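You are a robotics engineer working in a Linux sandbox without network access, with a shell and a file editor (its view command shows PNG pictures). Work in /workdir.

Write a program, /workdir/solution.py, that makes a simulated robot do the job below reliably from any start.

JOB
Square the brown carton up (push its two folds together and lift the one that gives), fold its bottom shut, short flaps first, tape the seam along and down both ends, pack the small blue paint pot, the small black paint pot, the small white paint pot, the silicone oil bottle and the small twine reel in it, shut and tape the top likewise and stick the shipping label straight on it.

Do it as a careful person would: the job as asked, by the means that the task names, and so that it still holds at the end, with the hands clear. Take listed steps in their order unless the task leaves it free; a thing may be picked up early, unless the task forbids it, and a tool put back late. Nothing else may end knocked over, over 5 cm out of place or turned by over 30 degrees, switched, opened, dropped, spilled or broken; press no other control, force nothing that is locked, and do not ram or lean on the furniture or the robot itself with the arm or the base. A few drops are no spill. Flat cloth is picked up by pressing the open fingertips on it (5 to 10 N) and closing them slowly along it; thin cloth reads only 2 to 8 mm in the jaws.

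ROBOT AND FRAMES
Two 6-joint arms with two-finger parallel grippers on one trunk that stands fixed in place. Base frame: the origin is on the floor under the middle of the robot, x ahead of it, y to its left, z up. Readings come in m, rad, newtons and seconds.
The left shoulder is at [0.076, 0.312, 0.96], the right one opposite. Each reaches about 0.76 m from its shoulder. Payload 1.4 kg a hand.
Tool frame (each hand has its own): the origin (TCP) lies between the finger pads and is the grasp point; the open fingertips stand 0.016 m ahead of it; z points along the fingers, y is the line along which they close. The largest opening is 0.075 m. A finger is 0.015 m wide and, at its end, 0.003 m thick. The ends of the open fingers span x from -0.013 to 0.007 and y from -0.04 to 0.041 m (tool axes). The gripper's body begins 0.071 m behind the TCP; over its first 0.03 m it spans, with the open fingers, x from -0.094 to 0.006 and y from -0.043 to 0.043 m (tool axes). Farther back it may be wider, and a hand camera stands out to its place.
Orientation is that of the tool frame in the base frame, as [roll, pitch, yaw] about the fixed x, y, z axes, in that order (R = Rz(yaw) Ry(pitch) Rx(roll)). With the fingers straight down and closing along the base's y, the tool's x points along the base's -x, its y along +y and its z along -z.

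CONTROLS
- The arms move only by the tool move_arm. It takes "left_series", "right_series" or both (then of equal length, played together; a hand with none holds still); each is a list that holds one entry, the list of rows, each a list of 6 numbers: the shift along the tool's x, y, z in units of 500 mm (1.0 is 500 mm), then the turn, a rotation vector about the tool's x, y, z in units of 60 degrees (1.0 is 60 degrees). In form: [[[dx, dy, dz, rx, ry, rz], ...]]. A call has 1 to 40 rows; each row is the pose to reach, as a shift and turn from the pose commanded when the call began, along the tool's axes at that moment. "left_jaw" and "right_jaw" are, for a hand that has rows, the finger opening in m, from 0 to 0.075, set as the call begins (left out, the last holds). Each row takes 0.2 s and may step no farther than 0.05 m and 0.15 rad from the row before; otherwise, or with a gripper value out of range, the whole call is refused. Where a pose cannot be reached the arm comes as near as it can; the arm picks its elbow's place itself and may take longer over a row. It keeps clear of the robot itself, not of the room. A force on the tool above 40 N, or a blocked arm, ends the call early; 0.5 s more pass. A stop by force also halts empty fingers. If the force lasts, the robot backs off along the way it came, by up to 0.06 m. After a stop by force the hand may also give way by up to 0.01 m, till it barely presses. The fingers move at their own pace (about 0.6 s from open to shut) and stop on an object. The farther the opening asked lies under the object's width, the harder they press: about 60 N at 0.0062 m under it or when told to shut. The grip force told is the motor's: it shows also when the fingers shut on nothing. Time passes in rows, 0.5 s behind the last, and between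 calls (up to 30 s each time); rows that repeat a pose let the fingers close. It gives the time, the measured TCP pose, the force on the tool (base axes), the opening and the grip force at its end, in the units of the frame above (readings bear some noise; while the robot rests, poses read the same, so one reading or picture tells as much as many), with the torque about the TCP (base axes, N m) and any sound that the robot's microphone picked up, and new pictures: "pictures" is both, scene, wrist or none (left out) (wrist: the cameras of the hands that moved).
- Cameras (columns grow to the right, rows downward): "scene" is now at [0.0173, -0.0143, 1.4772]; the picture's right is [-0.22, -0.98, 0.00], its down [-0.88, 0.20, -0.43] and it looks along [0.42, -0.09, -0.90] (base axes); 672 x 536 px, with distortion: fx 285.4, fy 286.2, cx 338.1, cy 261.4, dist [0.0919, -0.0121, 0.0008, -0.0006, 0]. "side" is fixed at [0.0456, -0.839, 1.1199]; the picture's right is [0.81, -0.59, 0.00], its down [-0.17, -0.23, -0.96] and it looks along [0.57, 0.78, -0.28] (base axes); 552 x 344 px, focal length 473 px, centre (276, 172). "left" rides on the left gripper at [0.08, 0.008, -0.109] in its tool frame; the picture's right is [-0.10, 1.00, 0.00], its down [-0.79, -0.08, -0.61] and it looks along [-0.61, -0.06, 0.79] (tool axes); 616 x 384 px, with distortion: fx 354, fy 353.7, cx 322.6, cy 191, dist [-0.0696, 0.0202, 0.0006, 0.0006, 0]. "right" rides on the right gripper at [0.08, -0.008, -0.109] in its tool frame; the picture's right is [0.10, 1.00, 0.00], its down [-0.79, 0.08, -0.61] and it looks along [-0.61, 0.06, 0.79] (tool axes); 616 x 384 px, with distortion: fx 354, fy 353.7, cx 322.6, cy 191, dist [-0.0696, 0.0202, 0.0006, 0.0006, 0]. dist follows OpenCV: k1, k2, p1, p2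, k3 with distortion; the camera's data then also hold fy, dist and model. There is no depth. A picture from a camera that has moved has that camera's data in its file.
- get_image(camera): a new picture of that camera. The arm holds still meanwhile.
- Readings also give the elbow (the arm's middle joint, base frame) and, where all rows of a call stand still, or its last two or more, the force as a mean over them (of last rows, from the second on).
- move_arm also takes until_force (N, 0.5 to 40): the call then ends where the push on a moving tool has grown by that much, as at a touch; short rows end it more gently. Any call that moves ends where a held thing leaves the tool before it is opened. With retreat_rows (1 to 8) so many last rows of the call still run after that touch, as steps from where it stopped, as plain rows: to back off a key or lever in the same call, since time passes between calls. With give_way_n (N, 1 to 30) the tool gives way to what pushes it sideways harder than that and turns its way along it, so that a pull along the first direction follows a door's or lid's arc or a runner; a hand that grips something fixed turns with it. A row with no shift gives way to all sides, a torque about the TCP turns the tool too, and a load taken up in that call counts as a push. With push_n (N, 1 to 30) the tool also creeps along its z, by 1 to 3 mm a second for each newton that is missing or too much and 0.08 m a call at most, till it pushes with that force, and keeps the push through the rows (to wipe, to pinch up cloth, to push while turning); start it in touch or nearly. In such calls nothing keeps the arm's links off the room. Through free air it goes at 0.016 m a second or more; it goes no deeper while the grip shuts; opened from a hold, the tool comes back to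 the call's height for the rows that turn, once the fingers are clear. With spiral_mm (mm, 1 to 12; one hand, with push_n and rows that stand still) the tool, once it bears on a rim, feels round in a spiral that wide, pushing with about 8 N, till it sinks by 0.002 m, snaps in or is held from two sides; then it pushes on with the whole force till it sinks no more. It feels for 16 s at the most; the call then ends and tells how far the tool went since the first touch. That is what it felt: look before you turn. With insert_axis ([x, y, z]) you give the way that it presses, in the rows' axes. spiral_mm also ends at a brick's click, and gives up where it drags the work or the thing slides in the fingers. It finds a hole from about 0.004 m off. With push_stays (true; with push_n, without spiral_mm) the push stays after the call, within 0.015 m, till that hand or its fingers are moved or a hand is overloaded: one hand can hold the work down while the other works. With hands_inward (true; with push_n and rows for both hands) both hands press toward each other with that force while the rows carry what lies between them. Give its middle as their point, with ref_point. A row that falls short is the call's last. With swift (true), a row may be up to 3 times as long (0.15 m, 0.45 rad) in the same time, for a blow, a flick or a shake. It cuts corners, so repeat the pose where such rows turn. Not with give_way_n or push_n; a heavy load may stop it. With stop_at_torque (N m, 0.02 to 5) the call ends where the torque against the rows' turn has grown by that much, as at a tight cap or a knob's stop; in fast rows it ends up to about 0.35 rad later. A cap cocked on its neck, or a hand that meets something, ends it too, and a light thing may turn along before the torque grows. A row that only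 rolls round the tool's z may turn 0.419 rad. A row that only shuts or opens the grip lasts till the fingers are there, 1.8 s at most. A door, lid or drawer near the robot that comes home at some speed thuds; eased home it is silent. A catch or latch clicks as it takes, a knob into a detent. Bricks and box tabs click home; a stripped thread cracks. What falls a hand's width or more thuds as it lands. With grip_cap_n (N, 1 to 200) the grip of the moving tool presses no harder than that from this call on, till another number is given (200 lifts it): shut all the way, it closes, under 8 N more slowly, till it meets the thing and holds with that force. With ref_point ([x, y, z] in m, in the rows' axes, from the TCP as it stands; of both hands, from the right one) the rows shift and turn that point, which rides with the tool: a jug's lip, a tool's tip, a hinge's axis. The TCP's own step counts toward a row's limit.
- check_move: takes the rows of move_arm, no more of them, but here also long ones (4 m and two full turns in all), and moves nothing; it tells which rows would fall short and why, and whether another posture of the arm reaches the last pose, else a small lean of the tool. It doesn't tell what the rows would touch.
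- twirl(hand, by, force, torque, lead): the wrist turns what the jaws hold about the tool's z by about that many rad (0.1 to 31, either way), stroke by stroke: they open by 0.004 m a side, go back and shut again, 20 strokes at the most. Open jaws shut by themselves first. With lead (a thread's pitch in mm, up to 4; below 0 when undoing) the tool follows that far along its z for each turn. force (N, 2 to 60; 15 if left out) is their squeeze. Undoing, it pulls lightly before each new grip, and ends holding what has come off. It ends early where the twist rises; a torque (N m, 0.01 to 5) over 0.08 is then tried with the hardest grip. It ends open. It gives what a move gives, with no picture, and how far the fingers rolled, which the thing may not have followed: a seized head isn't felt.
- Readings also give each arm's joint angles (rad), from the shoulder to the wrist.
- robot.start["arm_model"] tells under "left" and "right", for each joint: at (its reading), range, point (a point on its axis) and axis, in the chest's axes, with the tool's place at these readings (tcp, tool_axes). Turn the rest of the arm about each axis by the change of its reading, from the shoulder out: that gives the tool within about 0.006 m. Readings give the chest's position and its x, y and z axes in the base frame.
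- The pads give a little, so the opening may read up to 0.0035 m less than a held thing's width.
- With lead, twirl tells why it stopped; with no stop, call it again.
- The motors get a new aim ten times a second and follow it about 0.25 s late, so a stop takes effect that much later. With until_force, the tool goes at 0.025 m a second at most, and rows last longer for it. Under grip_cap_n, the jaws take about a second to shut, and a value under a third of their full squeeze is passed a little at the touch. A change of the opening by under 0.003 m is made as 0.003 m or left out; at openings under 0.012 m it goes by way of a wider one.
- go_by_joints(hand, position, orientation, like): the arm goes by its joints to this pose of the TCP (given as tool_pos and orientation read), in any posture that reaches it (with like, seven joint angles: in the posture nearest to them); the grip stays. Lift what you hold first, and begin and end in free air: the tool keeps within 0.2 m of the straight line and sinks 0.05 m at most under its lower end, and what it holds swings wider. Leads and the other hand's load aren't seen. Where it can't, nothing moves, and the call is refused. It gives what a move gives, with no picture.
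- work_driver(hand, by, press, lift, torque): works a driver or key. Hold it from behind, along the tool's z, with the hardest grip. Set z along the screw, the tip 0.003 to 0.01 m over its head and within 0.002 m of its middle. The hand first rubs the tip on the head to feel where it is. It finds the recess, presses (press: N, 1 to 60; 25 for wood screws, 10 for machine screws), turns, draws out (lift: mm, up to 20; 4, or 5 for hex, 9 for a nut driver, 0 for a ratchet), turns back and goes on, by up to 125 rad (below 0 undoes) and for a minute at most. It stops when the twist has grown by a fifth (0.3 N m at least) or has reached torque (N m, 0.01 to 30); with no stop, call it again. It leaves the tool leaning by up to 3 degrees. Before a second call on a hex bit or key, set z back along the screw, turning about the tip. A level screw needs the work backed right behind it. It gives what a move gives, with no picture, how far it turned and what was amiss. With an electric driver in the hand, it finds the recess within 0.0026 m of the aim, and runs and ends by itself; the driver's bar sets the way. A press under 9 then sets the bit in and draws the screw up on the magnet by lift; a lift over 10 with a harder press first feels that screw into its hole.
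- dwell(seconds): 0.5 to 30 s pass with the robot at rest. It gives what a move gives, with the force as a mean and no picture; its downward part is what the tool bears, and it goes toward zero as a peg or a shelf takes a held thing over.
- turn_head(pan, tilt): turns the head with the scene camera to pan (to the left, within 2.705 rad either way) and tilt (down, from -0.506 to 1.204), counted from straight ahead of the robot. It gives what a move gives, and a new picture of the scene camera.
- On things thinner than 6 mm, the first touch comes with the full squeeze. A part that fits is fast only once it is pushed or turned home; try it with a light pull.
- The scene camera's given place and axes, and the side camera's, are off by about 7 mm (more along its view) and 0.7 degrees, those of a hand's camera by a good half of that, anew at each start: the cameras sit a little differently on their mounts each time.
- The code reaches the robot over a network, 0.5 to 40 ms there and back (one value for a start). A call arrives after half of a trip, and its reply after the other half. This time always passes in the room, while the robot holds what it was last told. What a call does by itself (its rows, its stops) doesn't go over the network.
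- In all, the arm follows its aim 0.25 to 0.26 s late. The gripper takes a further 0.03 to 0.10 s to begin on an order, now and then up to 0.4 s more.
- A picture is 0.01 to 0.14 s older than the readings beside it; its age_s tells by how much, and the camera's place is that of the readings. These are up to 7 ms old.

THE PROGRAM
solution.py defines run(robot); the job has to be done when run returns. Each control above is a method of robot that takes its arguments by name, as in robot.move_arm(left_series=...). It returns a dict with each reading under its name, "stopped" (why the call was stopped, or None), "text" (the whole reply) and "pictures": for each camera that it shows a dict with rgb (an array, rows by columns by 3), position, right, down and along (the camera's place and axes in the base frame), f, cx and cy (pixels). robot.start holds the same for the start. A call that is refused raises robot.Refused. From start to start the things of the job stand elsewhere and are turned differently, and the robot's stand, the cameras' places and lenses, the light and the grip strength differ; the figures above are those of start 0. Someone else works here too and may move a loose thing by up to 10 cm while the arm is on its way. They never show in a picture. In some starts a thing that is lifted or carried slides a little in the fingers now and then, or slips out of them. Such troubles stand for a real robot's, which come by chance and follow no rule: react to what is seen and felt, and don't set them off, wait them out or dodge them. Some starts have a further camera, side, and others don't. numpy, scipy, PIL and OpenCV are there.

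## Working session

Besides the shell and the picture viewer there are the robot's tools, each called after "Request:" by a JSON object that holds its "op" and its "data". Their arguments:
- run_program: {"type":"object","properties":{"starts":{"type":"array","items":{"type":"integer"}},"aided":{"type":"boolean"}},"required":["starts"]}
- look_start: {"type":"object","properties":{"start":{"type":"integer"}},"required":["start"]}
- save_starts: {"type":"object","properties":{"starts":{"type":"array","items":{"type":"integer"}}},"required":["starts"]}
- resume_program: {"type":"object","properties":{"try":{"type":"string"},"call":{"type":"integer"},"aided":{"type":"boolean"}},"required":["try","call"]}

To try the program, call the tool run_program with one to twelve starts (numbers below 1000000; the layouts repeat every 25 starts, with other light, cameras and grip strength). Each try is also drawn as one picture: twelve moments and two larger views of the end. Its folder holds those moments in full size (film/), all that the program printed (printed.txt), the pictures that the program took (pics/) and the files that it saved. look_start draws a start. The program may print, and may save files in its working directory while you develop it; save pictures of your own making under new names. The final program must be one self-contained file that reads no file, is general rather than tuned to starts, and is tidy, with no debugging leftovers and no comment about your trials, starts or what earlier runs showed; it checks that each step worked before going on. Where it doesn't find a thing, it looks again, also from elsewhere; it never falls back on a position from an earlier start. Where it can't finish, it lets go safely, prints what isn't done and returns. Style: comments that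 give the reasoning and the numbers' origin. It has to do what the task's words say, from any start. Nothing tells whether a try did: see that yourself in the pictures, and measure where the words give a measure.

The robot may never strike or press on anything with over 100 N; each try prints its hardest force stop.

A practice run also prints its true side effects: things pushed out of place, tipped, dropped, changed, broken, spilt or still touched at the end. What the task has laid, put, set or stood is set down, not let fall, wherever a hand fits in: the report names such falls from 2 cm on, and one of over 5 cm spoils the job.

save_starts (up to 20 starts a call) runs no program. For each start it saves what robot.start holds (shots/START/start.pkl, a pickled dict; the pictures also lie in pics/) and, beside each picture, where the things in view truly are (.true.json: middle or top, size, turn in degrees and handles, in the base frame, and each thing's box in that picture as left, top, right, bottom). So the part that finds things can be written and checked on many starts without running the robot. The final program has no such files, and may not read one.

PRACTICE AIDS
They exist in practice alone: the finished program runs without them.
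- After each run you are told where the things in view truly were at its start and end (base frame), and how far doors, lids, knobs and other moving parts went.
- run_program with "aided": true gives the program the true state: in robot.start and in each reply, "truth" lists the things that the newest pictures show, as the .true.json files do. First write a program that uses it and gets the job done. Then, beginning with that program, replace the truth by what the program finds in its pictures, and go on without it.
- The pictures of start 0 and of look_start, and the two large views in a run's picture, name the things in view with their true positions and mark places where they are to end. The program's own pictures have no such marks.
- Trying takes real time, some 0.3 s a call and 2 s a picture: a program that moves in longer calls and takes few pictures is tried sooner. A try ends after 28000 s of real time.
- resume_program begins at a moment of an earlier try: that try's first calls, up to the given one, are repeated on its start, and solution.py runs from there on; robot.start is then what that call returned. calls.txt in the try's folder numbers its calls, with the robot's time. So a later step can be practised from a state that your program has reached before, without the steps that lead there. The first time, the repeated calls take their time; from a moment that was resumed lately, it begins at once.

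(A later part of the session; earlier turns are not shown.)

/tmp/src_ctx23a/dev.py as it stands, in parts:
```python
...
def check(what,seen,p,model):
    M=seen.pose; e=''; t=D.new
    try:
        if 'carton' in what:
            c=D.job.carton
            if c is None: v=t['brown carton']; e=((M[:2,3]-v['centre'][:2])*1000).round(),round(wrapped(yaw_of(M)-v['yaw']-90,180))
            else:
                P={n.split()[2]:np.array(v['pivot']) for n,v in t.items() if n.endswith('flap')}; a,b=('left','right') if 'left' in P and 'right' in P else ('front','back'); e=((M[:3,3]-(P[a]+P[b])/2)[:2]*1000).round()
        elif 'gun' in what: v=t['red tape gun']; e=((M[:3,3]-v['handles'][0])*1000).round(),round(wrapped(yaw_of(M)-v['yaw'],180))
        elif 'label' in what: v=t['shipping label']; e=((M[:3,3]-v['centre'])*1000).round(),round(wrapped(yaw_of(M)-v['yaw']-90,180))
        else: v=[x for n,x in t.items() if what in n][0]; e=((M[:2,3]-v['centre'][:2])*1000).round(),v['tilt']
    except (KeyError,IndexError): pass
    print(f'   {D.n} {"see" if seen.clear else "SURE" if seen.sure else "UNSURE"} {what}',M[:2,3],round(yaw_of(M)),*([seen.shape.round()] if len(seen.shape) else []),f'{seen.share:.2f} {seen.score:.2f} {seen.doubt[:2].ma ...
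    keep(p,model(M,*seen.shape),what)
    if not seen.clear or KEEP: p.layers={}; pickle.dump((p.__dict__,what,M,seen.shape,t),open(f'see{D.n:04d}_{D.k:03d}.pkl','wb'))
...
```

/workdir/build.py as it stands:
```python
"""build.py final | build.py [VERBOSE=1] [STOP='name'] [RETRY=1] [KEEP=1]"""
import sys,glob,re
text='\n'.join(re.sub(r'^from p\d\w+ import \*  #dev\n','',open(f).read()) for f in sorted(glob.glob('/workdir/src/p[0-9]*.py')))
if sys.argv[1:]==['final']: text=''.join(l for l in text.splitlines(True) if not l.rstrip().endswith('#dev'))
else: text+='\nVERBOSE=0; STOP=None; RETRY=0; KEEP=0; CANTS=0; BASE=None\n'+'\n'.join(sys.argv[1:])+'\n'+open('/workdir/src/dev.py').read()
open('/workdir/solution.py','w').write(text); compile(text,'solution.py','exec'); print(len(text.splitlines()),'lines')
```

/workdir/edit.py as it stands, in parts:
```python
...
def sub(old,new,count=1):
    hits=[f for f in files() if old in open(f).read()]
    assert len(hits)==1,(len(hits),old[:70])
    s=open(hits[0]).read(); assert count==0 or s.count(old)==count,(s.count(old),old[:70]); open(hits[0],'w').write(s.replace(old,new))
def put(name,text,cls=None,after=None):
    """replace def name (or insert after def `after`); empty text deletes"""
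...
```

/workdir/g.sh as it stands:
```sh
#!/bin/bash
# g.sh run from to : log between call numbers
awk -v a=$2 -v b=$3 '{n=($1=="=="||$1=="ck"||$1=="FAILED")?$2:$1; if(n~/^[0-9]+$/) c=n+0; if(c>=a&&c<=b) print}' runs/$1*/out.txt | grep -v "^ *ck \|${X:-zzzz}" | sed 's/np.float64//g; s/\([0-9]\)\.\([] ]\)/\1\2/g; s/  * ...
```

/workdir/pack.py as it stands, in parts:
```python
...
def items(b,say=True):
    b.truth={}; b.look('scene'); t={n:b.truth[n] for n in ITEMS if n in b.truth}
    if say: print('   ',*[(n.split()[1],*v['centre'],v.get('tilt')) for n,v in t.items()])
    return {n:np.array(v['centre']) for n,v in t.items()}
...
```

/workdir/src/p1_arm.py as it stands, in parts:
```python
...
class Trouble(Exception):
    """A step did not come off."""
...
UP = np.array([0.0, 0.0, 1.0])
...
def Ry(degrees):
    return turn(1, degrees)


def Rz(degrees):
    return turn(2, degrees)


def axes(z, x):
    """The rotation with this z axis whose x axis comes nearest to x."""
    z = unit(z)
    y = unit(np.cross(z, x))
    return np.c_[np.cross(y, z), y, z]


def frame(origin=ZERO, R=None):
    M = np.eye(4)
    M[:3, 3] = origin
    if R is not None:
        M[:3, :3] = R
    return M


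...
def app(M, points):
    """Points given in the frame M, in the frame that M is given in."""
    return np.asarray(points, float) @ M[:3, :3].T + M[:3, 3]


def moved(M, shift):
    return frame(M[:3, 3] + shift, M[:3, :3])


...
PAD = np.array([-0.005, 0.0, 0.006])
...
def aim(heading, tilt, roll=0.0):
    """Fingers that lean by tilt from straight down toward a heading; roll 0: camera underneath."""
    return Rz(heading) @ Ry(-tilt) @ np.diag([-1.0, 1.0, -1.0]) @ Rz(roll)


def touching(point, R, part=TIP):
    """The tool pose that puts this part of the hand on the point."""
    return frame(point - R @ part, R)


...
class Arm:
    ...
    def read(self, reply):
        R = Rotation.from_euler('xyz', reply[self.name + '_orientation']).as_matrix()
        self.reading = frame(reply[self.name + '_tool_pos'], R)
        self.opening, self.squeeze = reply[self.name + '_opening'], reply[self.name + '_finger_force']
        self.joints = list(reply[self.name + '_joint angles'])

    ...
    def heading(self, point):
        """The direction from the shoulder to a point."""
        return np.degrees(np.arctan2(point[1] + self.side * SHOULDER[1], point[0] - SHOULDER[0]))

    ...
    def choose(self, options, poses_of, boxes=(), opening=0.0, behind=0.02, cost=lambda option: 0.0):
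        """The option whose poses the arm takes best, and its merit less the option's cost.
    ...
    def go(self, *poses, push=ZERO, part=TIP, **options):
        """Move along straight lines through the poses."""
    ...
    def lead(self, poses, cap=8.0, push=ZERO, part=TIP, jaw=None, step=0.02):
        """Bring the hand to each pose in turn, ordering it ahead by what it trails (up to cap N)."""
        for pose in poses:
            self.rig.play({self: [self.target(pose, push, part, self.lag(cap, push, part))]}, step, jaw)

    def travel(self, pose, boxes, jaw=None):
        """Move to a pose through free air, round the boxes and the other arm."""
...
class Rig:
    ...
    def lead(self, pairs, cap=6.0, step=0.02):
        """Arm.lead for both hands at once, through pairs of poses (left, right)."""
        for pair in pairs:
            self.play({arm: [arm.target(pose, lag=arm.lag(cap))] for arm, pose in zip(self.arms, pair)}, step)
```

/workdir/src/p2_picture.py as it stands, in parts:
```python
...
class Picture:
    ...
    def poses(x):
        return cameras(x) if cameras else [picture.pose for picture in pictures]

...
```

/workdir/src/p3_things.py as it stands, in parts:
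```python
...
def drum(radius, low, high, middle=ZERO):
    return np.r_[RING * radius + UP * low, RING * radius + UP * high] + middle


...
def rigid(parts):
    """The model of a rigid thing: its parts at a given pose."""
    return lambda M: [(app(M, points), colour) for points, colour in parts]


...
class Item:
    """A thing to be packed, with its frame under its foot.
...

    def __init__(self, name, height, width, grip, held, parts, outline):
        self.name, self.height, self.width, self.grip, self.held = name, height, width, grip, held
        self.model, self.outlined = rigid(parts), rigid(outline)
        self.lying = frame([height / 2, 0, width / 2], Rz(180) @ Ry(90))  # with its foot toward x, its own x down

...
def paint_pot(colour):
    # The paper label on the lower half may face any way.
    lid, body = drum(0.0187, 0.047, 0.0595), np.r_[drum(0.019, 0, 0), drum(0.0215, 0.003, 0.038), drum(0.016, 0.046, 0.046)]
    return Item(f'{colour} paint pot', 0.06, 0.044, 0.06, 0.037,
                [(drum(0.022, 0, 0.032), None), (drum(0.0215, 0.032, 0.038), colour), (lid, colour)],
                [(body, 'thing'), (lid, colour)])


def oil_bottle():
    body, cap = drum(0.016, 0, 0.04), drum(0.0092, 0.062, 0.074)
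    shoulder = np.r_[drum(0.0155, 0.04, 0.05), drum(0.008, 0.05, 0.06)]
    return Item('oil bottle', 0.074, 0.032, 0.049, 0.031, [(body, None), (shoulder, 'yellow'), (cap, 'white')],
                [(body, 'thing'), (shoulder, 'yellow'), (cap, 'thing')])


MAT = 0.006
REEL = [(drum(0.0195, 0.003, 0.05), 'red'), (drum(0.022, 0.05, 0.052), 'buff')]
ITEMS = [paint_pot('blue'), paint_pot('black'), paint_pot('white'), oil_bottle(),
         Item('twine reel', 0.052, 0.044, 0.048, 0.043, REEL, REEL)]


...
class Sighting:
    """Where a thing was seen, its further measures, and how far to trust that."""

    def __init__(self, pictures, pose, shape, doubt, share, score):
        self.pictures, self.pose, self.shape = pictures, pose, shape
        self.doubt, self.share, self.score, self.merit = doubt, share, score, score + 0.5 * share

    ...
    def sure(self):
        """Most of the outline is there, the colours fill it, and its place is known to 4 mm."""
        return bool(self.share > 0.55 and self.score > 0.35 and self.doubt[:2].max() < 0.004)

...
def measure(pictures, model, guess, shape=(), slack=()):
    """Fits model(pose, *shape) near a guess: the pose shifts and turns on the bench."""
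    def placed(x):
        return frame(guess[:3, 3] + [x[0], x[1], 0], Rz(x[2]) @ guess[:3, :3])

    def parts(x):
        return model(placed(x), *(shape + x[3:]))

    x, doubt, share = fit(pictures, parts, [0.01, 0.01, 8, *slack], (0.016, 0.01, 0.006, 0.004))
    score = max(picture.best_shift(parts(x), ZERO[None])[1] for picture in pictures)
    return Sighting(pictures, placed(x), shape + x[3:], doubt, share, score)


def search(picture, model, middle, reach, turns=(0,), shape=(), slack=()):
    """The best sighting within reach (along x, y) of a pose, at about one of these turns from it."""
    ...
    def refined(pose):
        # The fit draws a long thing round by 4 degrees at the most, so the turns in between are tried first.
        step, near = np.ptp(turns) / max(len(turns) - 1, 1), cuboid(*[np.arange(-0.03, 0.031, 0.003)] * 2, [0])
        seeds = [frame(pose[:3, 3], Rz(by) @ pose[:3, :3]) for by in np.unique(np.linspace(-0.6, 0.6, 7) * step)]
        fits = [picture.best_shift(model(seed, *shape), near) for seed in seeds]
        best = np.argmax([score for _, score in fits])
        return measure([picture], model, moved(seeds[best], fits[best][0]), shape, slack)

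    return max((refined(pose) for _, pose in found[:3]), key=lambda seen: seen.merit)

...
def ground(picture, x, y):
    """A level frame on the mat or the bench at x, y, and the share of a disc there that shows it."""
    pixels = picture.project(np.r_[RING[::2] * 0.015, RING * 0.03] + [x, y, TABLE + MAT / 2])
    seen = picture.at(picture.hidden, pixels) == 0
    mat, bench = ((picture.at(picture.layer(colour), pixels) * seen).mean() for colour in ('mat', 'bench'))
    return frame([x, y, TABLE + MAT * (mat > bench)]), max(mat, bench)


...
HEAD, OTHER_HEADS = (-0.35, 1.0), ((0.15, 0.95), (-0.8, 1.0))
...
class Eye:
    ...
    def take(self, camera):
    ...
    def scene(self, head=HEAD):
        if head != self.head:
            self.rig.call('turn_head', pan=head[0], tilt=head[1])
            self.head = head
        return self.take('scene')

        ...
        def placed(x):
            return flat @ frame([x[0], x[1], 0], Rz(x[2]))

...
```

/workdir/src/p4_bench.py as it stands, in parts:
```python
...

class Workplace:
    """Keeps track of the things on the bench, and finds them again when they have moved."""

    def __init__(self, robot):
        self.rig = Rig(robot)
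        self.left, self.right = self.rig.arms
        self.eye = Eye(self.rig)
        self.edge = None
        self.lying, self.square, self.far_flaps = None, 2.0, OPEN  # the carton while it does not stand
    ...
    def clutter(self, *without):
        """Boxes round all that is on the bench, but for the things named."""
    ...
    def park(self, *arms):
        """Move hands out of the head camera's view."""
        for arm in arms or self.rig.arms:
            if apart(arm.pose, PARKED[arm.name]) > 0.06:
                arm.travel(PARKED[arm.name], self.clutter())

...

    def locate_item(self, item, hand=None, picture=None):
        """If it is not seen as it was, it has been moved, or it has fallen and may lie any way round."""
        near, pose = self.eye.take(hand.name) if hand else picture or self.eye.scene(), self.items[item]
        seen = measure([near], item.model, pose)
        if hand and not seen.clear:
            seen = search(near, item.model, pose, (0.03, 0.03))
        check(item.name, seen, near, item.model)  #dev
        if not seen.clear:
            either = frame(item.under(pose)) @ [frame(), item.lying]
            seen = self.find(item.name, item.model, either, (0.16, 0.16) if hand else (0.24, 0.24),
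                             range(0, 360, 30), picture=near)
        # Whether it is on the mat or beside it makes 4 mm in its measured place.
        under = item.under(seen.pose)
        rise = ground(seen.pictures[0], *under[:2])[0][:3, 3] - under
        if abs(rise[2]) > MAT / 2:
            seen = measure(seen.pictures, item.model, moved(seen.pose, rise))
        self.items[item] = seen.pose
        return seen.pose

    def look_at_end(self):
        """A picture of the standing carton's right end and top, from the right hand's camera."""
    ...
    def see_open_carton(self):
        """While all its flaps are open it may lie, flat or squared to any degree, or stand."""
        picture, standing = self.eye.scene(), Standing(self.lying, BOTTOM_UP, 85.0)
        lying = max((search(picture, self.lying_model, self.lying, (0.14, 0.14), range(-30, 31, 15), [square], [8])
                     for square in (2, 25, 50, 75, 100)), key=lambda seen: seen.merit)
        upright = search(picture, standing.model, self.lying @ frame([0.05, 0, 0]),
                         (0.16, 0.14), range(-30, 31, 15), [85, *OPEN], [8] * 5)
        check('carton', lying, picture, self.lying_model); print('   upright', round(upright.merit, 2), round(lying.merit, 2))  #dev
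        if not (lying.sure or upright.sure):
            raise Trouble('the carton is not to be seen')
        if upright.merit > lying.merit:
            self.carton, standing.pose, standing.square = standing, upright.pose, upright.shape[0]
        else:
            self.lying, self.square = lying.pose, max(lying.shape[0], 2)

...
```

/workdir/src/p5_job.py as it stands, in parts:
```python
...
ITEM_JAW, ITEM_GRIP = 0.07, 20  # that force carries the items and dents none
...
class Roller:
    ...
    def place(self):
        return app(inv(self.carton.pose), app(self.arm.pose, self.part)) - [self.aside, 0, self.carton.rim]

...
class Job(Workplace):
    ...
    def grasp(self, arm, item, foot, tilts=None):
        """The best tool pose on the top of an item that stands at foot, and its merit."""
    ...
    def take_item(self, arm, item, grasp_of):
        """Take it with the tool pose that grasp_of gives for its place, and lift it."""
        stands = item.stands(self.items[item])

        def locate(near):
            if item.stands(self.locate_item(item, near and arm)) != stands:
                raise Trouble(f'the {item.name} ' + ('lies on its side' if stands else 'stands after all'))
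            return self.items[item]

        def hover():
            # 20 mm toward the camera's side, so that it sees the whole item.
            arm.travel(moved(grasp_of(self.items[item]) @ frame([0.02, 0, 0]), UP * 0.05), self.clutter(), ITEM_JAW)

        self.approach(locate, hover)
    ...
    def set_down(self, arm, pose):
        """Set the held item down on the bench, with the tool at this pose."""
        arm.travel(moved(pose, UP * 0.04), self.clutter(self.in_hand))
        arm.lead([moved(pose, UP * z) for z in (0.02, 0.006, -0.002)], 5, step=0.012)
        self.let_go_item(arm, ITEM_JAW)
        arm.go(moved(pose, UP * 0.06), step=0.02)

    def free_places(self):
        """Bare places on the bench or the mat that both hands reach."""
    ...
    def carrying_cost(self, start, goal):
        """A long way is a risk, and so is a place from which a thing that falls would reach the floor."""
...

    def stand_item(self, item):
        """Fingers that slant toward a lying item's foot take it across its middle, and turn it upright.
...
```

View /workdir/v/m.png

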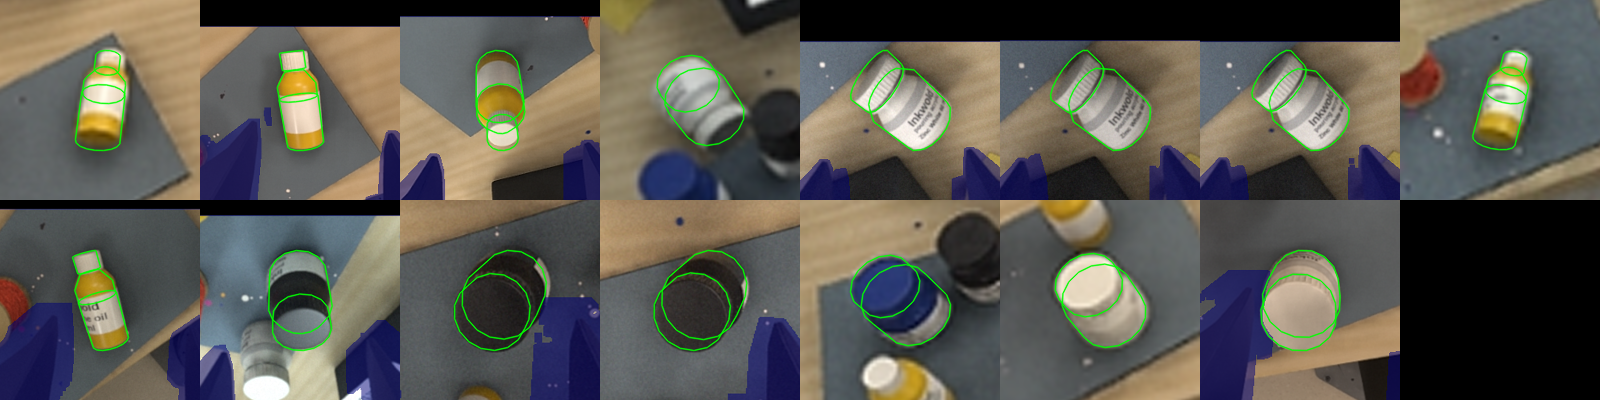

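```bash
cd /workdir && cat > /tmp/e.py <<'EOF'
from edit import *
sub('''    def __init__(self, name, height, width, grip, held, parts, outline):
        self.name, self.height, self.width, self.grip, self.held = name, height, width, grip, held
        self.model, self.outlined = rigid(parts), rigid(outline)
''','''    def __init__(self, name, height, width, grip, held, parts, outline=()):
        self.name, self.height, self.width, self.grip, self.held = name, height, width, grip, held
        self.model, self.outlined = rigid(parts), rigid(outline or parts)
        self.bare = rigid([(points, 'thing') for points, _ in outline] or parts)
''')
sub('''REEL = [(drum(0.0195, 0.003, 0.05), 'red'), (drum(0.022, 0.05, 0.052), 'buff')]
ITEMS = [paint_pot('blue'), paint_pot('black'), paint_pot('white'), oil_bottle(),
         Item('twine reel', 0.052, 0.044, 0.048, 0.043, REEL, REEL)]
''','''# The reel's flanges have the bench's colour, so it has no outline of its own; but its two ends are alike.
ITEMS = [paint_pot('blue'), paint_pot('black'), paint_pot('white'), oil_bottle(),
         Item('twine reel', 0.052, 0.044, 0.048, 0.043,
              [(drum(0.0195, 0.003, 0.05), 'red'), (drum(0.022, 0.05, 0.052), 'buff')])]
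''')
sub('''    lid, body = drum(0.0187, 0.047, 0.0595), np.r_[drum(0.019, 0, 0), drum(0.0215, 0.003, 0.038), drum(0.016, 0.046, 0.046)]
''','''    body = np.r_[drum(0.019, 0, 0.001), drum(0.0215, 0.003, 0.038), drum(0.016, 0.045, 0.046)]
    lid = drum(0.0187, 0.047, 0.0595)
''')
put('search_item','''
def search_item(picture, item, near):
    """Its colour tells which thing it is; its bare outline then tells whether it stands, or which way it lies."""
    reach = [0.28 * np.linalg.norm(near - picture.pose[:3, 3])] * 2  # 0.24 m for the head
    standing = search(picture, item.model, frame(near), reach)
    if standing.clear and standing.share > 0.8:
        return standing
    coloured = best(search(picture, item.outlined, frame(near), reach),
                    search(picture, item.outlined, frame(near) @ item.lying, reach, range(0, 360, 30)))
    foot = ground(picture, *item.under(coloured.pose)[:2])[0]
    seen = best(*[search(picture, item.bare, foot @ attitude, (0.02, 0.02))
                  for attitude in [frame()] + [frame(R=Rz(by)) @ item.lying for by in range(0, 360, 20)]])
    # A thing of the same shape and another colour scores up to 0.45, which is thus too little to be sure.
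    seen.score = min(seen.score, coloured.score - 0.13)
    return seen
''',after='ground')
put('best','''
def best(*sightings):
    return max(sightings, key=lambda seen: seen.merit)
''',after='measure')
sub('''        best = np.argmax([score for _, score in fits])
        return measure([picture], model, moved(seeds[best], fits[best][0]), shape, slack)

    return max((refined(pose) for _, pose in found[:3]), key=lambda seen: seen.merit)''','''        k = np.argmax([score for _, score in fits])
        return measure([picture], model, moved(seeds[k], fits[k][0]), shape, slack)

    return best(*[refined(pose) for _, pose in found[:3]])''')
sub('''        lying = max((search(picture, self.lying_model, self.lying, (0.14, 0.14), range(-30, 31, 15), [square], [8])
                     for square in (2, 25, 50, 75, 100)), key=lambda seen: seen.merit)''','''        lying = best(*[search(picture, self.lying_model, self.lying, (0.14, 0.14), range(-30, 31, 15), [square], [8])
                       for square in (2, 25, 50, 75, 100)])''')
sub('def best(*sightings)','def likeliest(*sightings)')
for a in ('coloured = best(','seen = best(*','return best(*[refined','lying = best(*'): sub(a,a.replace('best(','likeliest('))
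sub('''                    search(picture, item.outlined, frame(near) @ item.lying''','''                         search(picture, item.outlined, frame(near) @ item.lying''')
sub('''                  for attitude in [frame()] + [''','''                       for attitude in [frame()] + [''')
sub('''        lying = likeliest(*[search(picture, self.lying_model, self.lying, (0.14, 0.14), range(-30, 31, 15), [square], [8])
                       for square in (2, 25, 50, 75, 100)])''','''        lying = likeliest(*[search(picture, self.lying_model, self.lying, (0.14, 0.14), range(-30, 31, 15),
                                   [square], [8]) for square in (2, 25, 50, 75, 100)])''')
put('find','''
    def look_round(self, what, look, picture=None, free=None):
        """What look finds in a picture; if that fails, again with the free hands parked and the head turned."""
        def pictures():
            yield picture or self.eye.scene()
            for arm in self.rig.arms if free is None else free:
                self.park(arm)
            for head in (HEAD, *OTHER_HEADS):
                yield self.eye.scene(head)

        sightings = []
        for each in pictures():
            seen = look(each)
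            check(what, seen, each, seen.model)  #dev
            if seen.clear:
                return seen
            sightings += [seen] * seen.sure
        if not sightings:
            raise Trouble(f'the {what} is not to be seen')
        return max(sightings, key=lambda seen: seen.share)

    def find(self, what, model, middle, reach, turns=(0,), shape=(), slack=(), picture=None, free=None):
        """Search round one or more poses."""
        def look(each):
            return likeliest(*[search(each, model, pose, reach, turns, shape, slack)
                               for pose in np.reshape(middle, (-1, 4, 4))])

        return self.look_round(what, look, picture, free)
''',cls='Workplace')
sub('''    def __init__(self, pictures, pose, shape, doubt, share, score):
        self.pictures, self.pose, self.shape = pictures, pose, shape''','''    def __init__(self, pictures, model, pose, shape, doubt, share, score):
        self.pictures, self.model, self.pose, self.shape = pictures, model, pose, shape''')
sub('Sighting(pictures, placed(x)','Sighting(pictures, model, placed(x)')
put('locate_item','''
    def locate_item(self, item, hand=None, picture=None):
        """If it is not seen as it was, it has been moved, or it has fallen and may lie any way round."""
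        near, pose = self.eye.take(hand.name) if hand else picture or self.eye.scene(), self.items[item]
        stands = item.stands(pose)
        seen = measure([near], item.model, pose) if stands else search(near, item.bare, pose, (0.02, 0.02))
        if hand and stands and not seen.clear:
            seen = search(near, item.model, pose, (0.03, 0.03))
        check(item.name, seen, near, seen.model)  #dev
        # Only a hand's camera tells a lying item's two ends apart for certain.
        if not seen.clear or hand and not stands:
            seen = self.look_round(item.name, lambda each: search_item(each, item, item.under(pose)), near)
        # Whether it is on the mat or beside it makes 4 mm in its measured place.
        under = item.under(seen.pose)
        rise = ground(seen.pictures[0], *under[:2])[0][:3, 3] - under
        if abs(rise[2]) > MAT / 2:
            seen = measure(seen.pictures, seen.model, moved(seen.pose, rise))
        self.items[item] = seen.pose
        return seen.pose
''')
sub('''            arm.travel(moved(grasp_of(self.items[item]) @ frame([0.02, 0, 0]), UP * 0.05), self.clutter(), ITEM_JAW)
''','''            arm.travel(moved(grasp_of(self.items[item]) @ frame([0.02, 0, 0]), UP * (0.05 if stands else 0.075)),
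                       self.clutter(), ITEM_JAW)
''')
sub('''                raise Trouble(f'the {item.name} ' + ('lies on its side' if stands else 'stands after all'))
''','''                raise Trouble(f'the {item.name} ' + ('lies on its side' if stands else 'stands after all'))
            if not stands and self.items[item][:3, 2] @ before[:3, 2] < 0.7:
                raise Trouble(f'the {item.name} lies another way round')
''')
sub('''        stands = item.stands(self.items[item])

        def locate(near):''','''        before = self.items[item]
        stands = item.stands(before)

        def locate(near):''')
s=open('src/dev.py').read()
s=s.replace("else: v=[x for n,x in t.items() if what in n][0]; e=((M[:2,3]-v['centre'][:2])*1000).round(),v['tilt']","else: v=[x for n,x in t.items() if what in n][0]; e=((app(M,UP*0.03)[:2]-v['centre'][:2])*1000).round(),v['tilt'],*(['lying',round(np.degrees(np.arctan2(M[1,2],M[0,2]))),v['yaw']] if M[2,2]<0.5 else [])")
s+='''
if LIE:
    def lie_steps(self):
        def lay(item,by,arm):
            arm=getattr(self,arm); self.park(); self.locate_item(item); foot=self.items[item]; places=self.free_places()
            def holding(place,slant,side): return place @ touching(UP * item.height / 2, Ry(slant) @ axes([1, 0, 0], side * UP), PAD)
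            way=(55,1); boxes=self.clutter(item)
            h=arm.choose(range(0,360,15),lambda h:[moved(holding(frame(foot[:3,3],Rz(h)),*way),UP*z) for z in (0,0.05)],boxes,ITEM_JAW)[0]
            goal,m=arm.choose([f@frame(R=Rz(by))@item.lying for f in places],lambda g:[moved(holding(g,*way),UP*z) for z in (0,0.05)],boxes,ITEM_JAW,cost=lambda g:self.carrying_cost(foot,g)); print('lay',h,goal[:3,3],m)
            self.take_item(arm,item,lambda f:holding(frame(f[:3,3],Rz(h)),*way)); self.set_down(arm,holding(goal,*way)); self.park()
        def topple(item,by):
            arm=self.left; self.park(); foot=self.locate_item(item)[:3,3]; d=Rz(by)[:,0]
            R=aim(arm.heading(foot),15); P=lambda s,z=0:touching(foot+d*s+UP*(item.height-0.008+z),R)
            arm.travel(P(-0.04,0.04),self.clutter(),0); arm.lead([P(-0.04,0.01),P(-0.04),P(-0.02),P(0),P(0.02),P(0.03)],4); arm.go(P(0.03,0.06)); self.park()
        def stand(item):
            self.park(); self.locate_item(item)
            for k in range(3):
                if item.stands(self.items[item]): break
                self.stand_item(item); self.locate_item(item)
            self.take_item(self.left,item,lambda foot:self.grasp(self.left,item,foot)[0]); self.set_down(self.left,self.taken_at); self.park(); self.locate_item(item)
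        r=[('x',0)]*2+[('square the carton up',lambda:0)]
        for k,by in LIE: r+=[(f'topple {k} {by}',lambda k=k,by=by:topple(ITEMS[k],by)),(f'stand {k}',lambda k=k:stand(ITEMS[k]))]
        return r
    Job.steps=lie_steps
'''
open('src/dev.py','w').write(s)
EOF
PYTHONPATH=. python /tmp/e.py && sed -i 's/CANTS=0; BASE=None/CANTS=0; BASE=None; LIE=None/' build.py && python build.py VERBOSE=1 RETRY=1 "LIE=[(3,180),(4,100),(0,10),(2,-20),(1,20)]" && grep " see " runs/138_start128/out.txt | sed -n 2,10p | cut -c1-100; grep "^==" runs/138_start128/out.txt | head -4
```

```text
2972 lines
   37 see tape gun [ 0.357 -0.58 ] -10 0.99 0.83 1.2 e  
   37 see label [ 0.534 -0.021] -10 0.62 0.54 1.2 e [-1.  2.  0.] -1 
   37 see blue paint pot [0.426 0.113] 0 1.00 0.90 1.6 e [-5.  3.] 0 
   37 see black paint pot [0.403 0.038] 0 1.00 0.85 1.7 e [-7.  3.] 0 
   37 see white paint pot [ 0.387 -0.038] 0 0.97 0.86 1.8 e [-2.  2.] 0 
   37 see oil bottle [0.344 0.104] 0 0.88 0.62 1.6 e [-1.  4.] 0 
   37 see twine reel [0.317 0.016] 0 1.00 0.79 1.0 e [-4.  3.] 0 
   39 see tape gun [ 0.357 -0.579] -10 0.99 0.83 1.2 e  
   40 see tape gun [ 0.357 -0.58 ] -10 0.99 0.83 1.2 e  
== 0 t0 (0s) find the things
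== 37 t83 (97s) make room
== 57 t117 (147s) square the carton up
```

```bash
cd /workdir && python build.py VERBOSE=1 RETRY=1 "LIE=[(3,100),(0,30),(1,0),(2,-10),(4,80)]"
```

```text
2972 lines
```

Request:
{"op": "resume_program", "data": {"try": "138_start128", "call": 57, "aided": true}}

```text
start 128: the program ran to its end; ended at 667 s after 222 calls; force stops 3, the hardest at 41 N; side effects: none; picture: runs/142_start128/film.png
truly, at the start (base frame, m): brown carton middle [0.37, -0.211, 0.742], turned -87.0 degrees; small blue paint pot middle [0.431, 0.11, 0.776], turned -114.0 degrees; brown carton inside top [0.326, -0.213, 0.821], turned -87.0 degrees; small black paint pot middle [0.41, 0.035, 0.776], turned -106.0 degrees; small white paint pot middle [0.389, -0.04, 0.776], turned -98.0 degrees; silicone oil bottle middle [0.345, 0.1, 0.783], turned -106.0 degrees; small twine reel middle [0.321, 0.013, 0.772], turned 74.0 degrees; shipping label middle [0.535, -0.023, 0.815], turned -99.0 degrees; brown carton left bottom flap middle [0.283, -0.188, 0.748], turned to 0.0 degrees (shut 90.0, open 0.0); brown carton front bottom flap middle [0.28, -0.216, 0.742], turned to 0.0 degrees (shut 90.0, open 0.0); brown carton left wall middle [0.369, -0.183, 0.748], turned to 2.0 degrees (shut 90.0, open 0.0); brown carton back bottom flap middle [0.289, -0.37, 0.751], turned to 0.0 degrees (shut 90.0, open 0.0); brown carton back wall middle [0.379, -0.365, 0.751], turned to 178.0 degrees (shut 90.0, open 0.0); brown carton right bottom flap middle [0.294, -0.398, 0.744], turned to -0.0 degrees (shut 90.0, open 0.0); brown carton right wall middle [0.38, -0.393, 0.744], turned to 2.0 degrees (shut 90.0, open 0.0); brown carton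 left top flap middle [0.455, -0.179, 0.748], turned to 0.0 degrees (shut 90.0, open 0.0)
truly, at the end (base frame, m): brown carton middle [0.37, -0.211, 0.742], turned -87.0 degrees; small blue paint pot middle [0.346, 0.127, 0.776], turned 172.0 degrees; brown carton inside top [0.326, -0.213, 0.821], turned -87.0 degrees; small black paint pot middle [0.482, 0.01, 0.761], turned -94.0 degrees; small white paint pot middle [0.389, -0.04, 0.776], turned -98.0 degrees; silicone oil bottle middle [0.347, 0.084, 0.783], turned 140.0 degrees; small twine reel middle [0.321, 0.013, 0.772], turned 74.0 degrees; shipping label middle [0.544, -0.003, 0.815], turned -105.0 degrees; red tape gun middle [0.313, -0.734, 0.769], turned 0.0 degrees; brown carton right bottom flap middle [0.294, -0.398, 0.744], turned to -0.0 degrees (shut 90.0, open 0.0); brown carton back bottom flap middle [0.289, -0.37, 0.751], turned to 0.0 degrees (shut 90.0, open 0.0)
truly, parts that move: brown carton left bottom flap turns from 90 (shut) to 0 (open) degrees: 0 at the start, 0 to 0 on the way, 0 at the end; brown carton front bottom flap turns from 90 (shut) to 0 (open) degrees: 0 at the start, 0 to 0 on the way, 0 at the end; brown carton left wall turns from 90 (shut) to 0 (open) degrees: 2 at the start, 2 to 2 on the way, 2 at the end; brown carton back bottom flap turns from 90 (shut) to 0 (open) degrees: 0 at the start, 0 to 0 on the way, 0 at the end; brown carton back wall turns from 90 (shut) to 0 (open) degrees: 178 at the start, 178 to 178 on the way, 178 at the end; brown carton right bottom flap turns from 90 (shut) to 0 (open) degrees: -0 at the start, -0 to -0 on the way, -0 at the end; brown carton right wall turns from 90 (shut) to 0 (open) degrees: 2 at the start, 2 to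 2 on the way, 2 at the end; brown carton left top flap turns from 90 (shut) to 0 (open) degrees: 0 at the start, 0 to 0 on the way, 0 at the end
```

```bash
cd /workdir && R=$(ls runs | tail -1); X="^(\|droop" W=170 ./g.sh $R 0 900
```

```text
resumed /workdir/runs/139_start128/ck0057.pkl
== 57 t117 (0s) square the carton up
== 57 t117 (0s) topple 3 100
 58 see oil bottle [0.344 0.104] 0 0.88 0.62 1.6 e [-1 4] 0 
== 67 t132 (8s) stand 3
 68 UNSURE oil bottle [0.344 0.109] 0 0.13 0.17 6.6 e [-26 -34] 90 
 68 see oil bottle [0.349 0.111] 60 0.82 0.54 2.0 e [-6 -6] 90 lying 60 -28.0 
 stand left (35, -1) -0.27 [0.348 0.09 0.746] -0.01 [0.322 0.014]
 70 see oil bottle [0.345 0.113] 61 0.83 0.82 2.5 e [-11 -4] 90 lying 61 -28.0 
 72 see oil bottle [0.351 0.113] 62 0.90 0.86 0.8 e [-4 -4] 90 lying 62 -28.0 
 72 see oil bottle [0.351 0.113] 60 0.90 0.64 0.8 e [-4 -4] 90 lying 60 -28.0 
 grasp left [0.322 0.014]
 77 at l [8 -1 30] o70 F[-0 -1 1]
 78 grip l [9 0 29] o31 F[-2 -0 1]
 87 see oil bottle [0.349 0.089] -56 0.90 0.60 1.7 e [-1 4] 0 
 88 see oil bottle [0.349 0.089] -56 0.90 0.60 1.7 e [-1 4] 0 
 90 see oil bottle [0.345 0.087] -55 0.94 0.82 0.6 e [-5 2] 0 
 grasp left [0.942 0.012]
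 95 at l [7 -2 34] o70 F[0 -0 1]
 96 grip l [7 -2 32] o30 F[1 -1 1]
 105 see oil bottle [0.346 0.087] -55 0.90 0.60 1.7 e [-1 3] 0 
== 105 t205 (58s) topple 0 30
 106 see blue paint pot [0.427 0.111] 1 1.00 0.90 1.7 e [-6 3] 0 
== 115 t220 (65s) stand 0
 116 UNSURE blue paint pot [0.427 0.111] 1 0.00 -0.02 10.0 e [-103 -0] 96 
 116 see blue paint pot [0.493 0.124] -22 0.78 0.68 2.5 e [-10 2] 96 lying -22 -105.0 
 stand left (0, -1) -0.98 [0.342 0.213 0.762] -0.04 [0.133 0.023]
 118 see blue paint pot [0.493 0.127] -25 0.76 0.88 2.3 e [-10 3] 96 lying -25 -105.0 
 120 see blue paint pot [0.497 0.126] -16 0.98 0.91 0.7 e [-4 6] 96 lying -16 -105.0 
 120 see blue paint pot [0.497 0.125] -16 0.98 0.68 0.7 e [-4 6] 96 lying -16 -105.0 
 122 see blue paint pot [0.497 0.125] -16 0.98 0.92 0.8 e [-4 5] 96 lying -16 -105.0 
 122 see blue paint pot [0.497 0.125] -16 0.98 0.69 0.8 e [-4 5] 96 lying -16 -105.0 
 grasp left [0.133 0.023]
 127 at l [21 1 20] o70 F[3 -1 -0]
 128 grip l [21 2 22] o43 F[-2 1 -2]
 137 see blue paint pot [0.325 0.209] -143 0.77 0.85 1.7 e [-7 5] 96 lying -143 129.0 
 stand left (35, -1) -0.1 [0.348 0.135 0.746] -0.02 [0.526 0.03]
 139 see blue paint pot [0.331 0.208] -140 0.74 0.84 1.9 e [0 3] 96 lying -140 129.0 
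 141 see blue paint pot [0.33 0.209] -141 0.84 0.85 0.8 e [-1 4] 96 lying -141 129.0 
 141 see blue paint pot [0.33 0.209] -141 0.84 0.75 0.8 e [-1 4] 96 lying -141 129.0 
 grasp left [0.526 0.03]
 146 at l [7 -0 22] o70 F[-0 -0 0]
 147 grip l [7 -0 22] o43 F[-1 0 1]
 156 see blue paint pot [0.345 0.132] -89 1.00 0.94 1.5 e [-3 3] 0 
 157 see blue paint pot [0.344 0.132] -89 1.00 0.95 1.5 e [-4 3] 0 
 159 see blue paint pot [0.345 0.136] -88 0.89 0.95 0.8 e [-3 7] 0 
 grasp left [0.797 0.015]
 164 at l [8 1 45] o70 F[-1 0 0]
 165 grip l [8 2 45] o36 F[-2 -0 1]
 175 see blue paint pot [0.342 0.131] -88 1.00 0.93 1.5 e [-4 4] 0 
== 175 t321 (134s) topple 1 0
 176 see black paint pot [0.403 0.038] 0 1.00 0.85 1.6 e [-7 3] 0 
== 185 t338 (142s) stand 1
 186 UNSURE black paint pot [0.403 0.038] 0 0.00 -0.06 10.0 e [-79 28] 94 
 186 see black paint pot [0.512 -0.08] 80 0.57 0.53 3.0 e [35 -60] 94 lying 80 -94.0 
 stand left (35, -1) -0.61 [0.483 0.06 0.74] -0.03 [0.781 0.017]
 188 UNSURE black paint pot [0.513 -0.08] 80 0.45 0.56 3.3 e [36 -60] 94 lying 80 -94.0 
 188 UNSURE black paint pot [0.526 -0.021] -103 0.53 0.48 3.6 e [37 -60] 94 lying -103 -94.0 
 189 UNSURE black paint pot [0.522 -0.021] -100 0.52 0.52 3.4 e [35 -61] 94 lying -100 -94.0 
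 191 UNSURE black paint pot [0.502 -0.054] -21 0.54 0.49 2.5 e [48 -74] 94 lying -21 -94.0 
 193 UNSURE black paint pot [0.524 -0.018] -101 0.54 0.55 3.9 e [36 -57] 94 lying -101 -94.0 
Could not stand 1: the black paint pot is not to be seen.
FAILED 193 ['<lambda>:2970', 'stand:2967', 'stand_item:2438', 'take_item:2366', 'approach:1342', 'locate:2355', 'locate_item:1385', 'look_round:1316']
 197 C [0.365 -0.208] 3 [2] 1.00 0.95 0.6 e [-5 3] 0 
 upright 0.77 1.45
 198 UNSURE black paint pot [0.512 -0.08] 80 0.55 0.59 3.1 e [35 -60] 94 lying 80 -94.0 
 198 see black paint pot [0.52 -0.022] -99 0.57 0.54 3.3 e [33 -61] 94 lying -99 -94.0 
 stand right (55, 1) -0.6 [0.543 -0.15 0.74] -0.04 [0.113 0.02]
 200 see black paint pot [0.524 -0.022] -100 0.58 0.58 3.6 e [37 -61] 94 lying -100 -94.0 
 202 UNSURE black paint pot [0.522 -0.005] -100 0.14 0.35 6.5 e [35 -44] 94 lying -100 -94.0 
 202 UNSURE black paint pot [0.476 -0.002] 123 0.53 0.30 2.5 e [-22 13] 94 lying 123 -94.0 
 204 see black paint pot [0.524 -0.022] -100 0.56 0.51 3.5 e [37 -62] 94 lying -100 -94.0 
 grasp right [0.113 0.02]
 210 at r [-61 3 12] o71 F[-17 -12 23]
Could not stand 1: the fingers missed the black paint pot.
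FAILED 211 ['<lambda>:2970', 'stand:2967', 'stand_item:2438', 'take_item:2377']
 216 C [0.365 -0.208] 3 [2] 1.00 0.95 0.6 e [-5 3] 0 
 upright 0.78 1.45
 217 see black paint pot [0.52 -0.021] -97 0.57 0.58 3.2 e [34 -61] 95 lying -97 -94.0 
 stand right (55, 1) -0.6 [0.543 -0.15 0.74] -0.04 [0.113 0.02]
 219 see black paint pot [0.52 -0.022] -97 0.57 0.57 3.7 e [34 -62] 95 lying -97 -94.0 
 221 UNSURE black paint pot [0.518 -0.016] -95 0.12 0.32 8.7 e [33 -56] 95 lying -95 -94.0 
 221 UNSURE black paint pot [0.478 0.003] 140 0.46 0.30 2.2 e [-27 12] 95 lying 140 -94.0 
 223 see black paint pot [0.522 -0.021] -102 0.62 0.53 3.0 e [33 -60] 95 lying -102 -94.0 
 STOP 224 ['right'] stopped in row 34 (right hand): the force on the tool passed its limit at 40 N (the readin
Could not stand 1: a move ended early: stopped in row 34 (right hand): the force on the tool passed its limit at 40 N (the readings are from after the stop); the commande
FAILED 224 ['<lambda>:2970', 'stand:2967', 'stand_item:2438', 'take_item:2366', 'approach:1349', 'hover:2363', 'travel:468', 'play:522']
 229 C [0.365 -0.207] 3 [3] 1.00 0.95 0.6 e [-5 4] 0 
 upright 0.76 1.45
 230 see black paint pot [0.523 -0.022] -100 0.62 0.58 3.4 e [35 -61] 95 lying -100 -94.0 
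 stand right (55, 1) -0.6 [0.543 -0.15 0.74] -0.04 [0.113 0.019]
 232 see black paint pot [0.522 -0.02] -101 0.64 0.53 3.4 e [34 -60] 95 lying -101 -94.0 
 234 UNSURE black paint pot [0.521 0.007] -102 0.12 0.34 5.7 e [33 -32] 95 lying -102 -94.0 
 234 UNSURE black paint pot [0.52 -0.092] 101 0.30 0.37 7.7 e [32 -73] 95 lying 101 -94.0 
 236 see black paint pot [0.523 -0.021] -100 0.65 0.53 3.9 e [36 -61] 95 lying -100 -94.0 
 grasp right [0.113 0.019]
 STOP 241 ['right'] stopped in row 1 (right hand): the force on the tool passed its limit at 41 N (the reading
Could not stand 1: a move ended early: stopped in row 1 (right hand): the force on the tool passed its limit at 41 N (the readings are from after the stop); the commanded
FAILED 241 ['<lambda>:2970', 'stand:2967', 'stand_item:2438', 'take_item:2369', 'lead:451', 'play:522']
 246 C [0.366 -0.207] 3 [2] 1.00 0.95 0.6 e [-4 4] 0 
 upright 0.77 1.45
 247 see black paint pot [0.52 -0.02] -100 0.59 0.56 3.3 e [33 -60] 94 lying -100 -94.0 
 stand right (55, 1) -0.6 [0.543 -0.15 0.74] -0.04 [0.113 0.02]
 249 see black paint pot [0.519 -0.021] -98 0.66 0.54 3.3 e [33 -60] 94 lying -98 -94.0 
 251 UNSURE black paint pot [0.52 0.01] -100 0.10 0.31 7.0 e [33 -30] 95 lying -100 -94.0 
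 251 UNSURE black paint pot [0.499 -0.074] 19 0.22 0.33 8.2 e [45 -74] 95 lying 19 -94.0 
 253 see black paint pot [0.519 -0.02] -100 0.58 0.51 3.3 e [31 -60] 95 lying -100 -94.0 
 grasp right [0.113 0.02]
 STOP 257 ['right'] stopped in row 1 (right hand): the force on the tool passed its limit at 40 N (the reading
Could not stand 1: a move ended early: stopped in row 1 (right hand): the force on the tool passed its limit at 40 N (the readings are from after the stop); the commanded
FAILED 257 ['<lambda>:2970', 'stand:2967', 'stand_item:2438', 'take_item:2369', 'lead:451', 'play:522']
 262 C [0.365 -0.207] 3 [2] 1.00 0.95 0.6 e [-5 4] 0 
 upright 0.76 1.45
 263 see black paint pot [0.519 -0.019] -99 0.60 0.55 3.3 e [33 -58] 95 lying -99 -94.0 
 stand right (55, 1) -0.6 [0.543 -0.15 0.74] -0.04 [0.113 0.02]
 265 see black paint pot [0.522 -0.018] -99 0.63 0.55 3.6 e [35 -57] 95 lying -99 -94.0 
 267 UNSURE black paint pot [0.514 -0.017] -99 0.03 0.29 9.8 e [28 -57] 95 lying -99 -94.0 
 267 UNSURE black paint pot [0.482 0.018] -178 0.42 0.28 3.5 e [-30 7] 95 lying -178 -94.0 
 269 see black paint pot [0.512 -0.018] -85 0.67 0.51 3.5 e [32 -58] 95 lying -85 -94.0 
 271 UNSURE black paint pot [0.511 -0.016] -84 0.09 0.25 6.4 e [32 -55] 95 lying -84 -94.0 
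 271 UNSURE black paint pot [0.525 -0.104] 100 0.12 0.28 9.9 e [37 -84] 95 lying 100 -94.0 
 273 see black paint pot [0.521 -0.017] -101 0.63 0.52 3.9 e [34 -57] 95 lying -101 -94.0 
 275 UNSURE black paint pot [0.522 0.002] -101 0.11 0.31 7.0 e [34 -38] 95 lying -101 -94.0 
 275 UNSURE black paint pot [0.499 -0.064] 20 0.19 0.34 8.6 e [45 -64] 95 lying 20 -94.0 
 277 see black paint pot [0.51 -0.017] -82 0.67 0.51 3.4 e [32 -56] 95 lying -82 -94.0 
Could not stand 1: it does not stay in its place.
FAILED 277 ['<lambda>:2970', 'stand:2967', 'stand_item:2438', 'take_item:2366', 'approach:1351']
GAVE UP
```

```bash
cd /workdir && ls && wc -l src/*.py && cp -r src /tmp/src_ctx24 && ls runs | tail -5
```

```text
__pycache__
body.pkl
build.py
c1.py
c2.py
c3.py
c4.py
cal.py
cal15.pkl
cal18.pkl
cal3.pkl
crop.py
d2.sh
dry.py
edit.py
eye.py
f.sh
fold.py
g.npy
g.sh
geo.py
kin.py
label.py
lay.py
layouts.pkl
lib.py
ln.pkl
logs.py
m.py
m2.sh
mont.py
o.sh
old
pack.py
pics
plan.py
rl.py
rl2.py
rl3.py
rl4.py
rl5.py
rl6.py
rl7.py
runs
s.sh
shots
solution.py
src
start0
survey.py
t0.py
t1.py
tape.py
turn.py
v
vis.py
   147 src/dev.py
   574 src/p1_arm.py
   244 src/p2_picture.py
   333 src/p3_things.py
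   440 src/p4_bench.py
  1229 src/p5_job.py
  2967 total
141_start167
141_start168
141_start169
141_start170
142_start128
```

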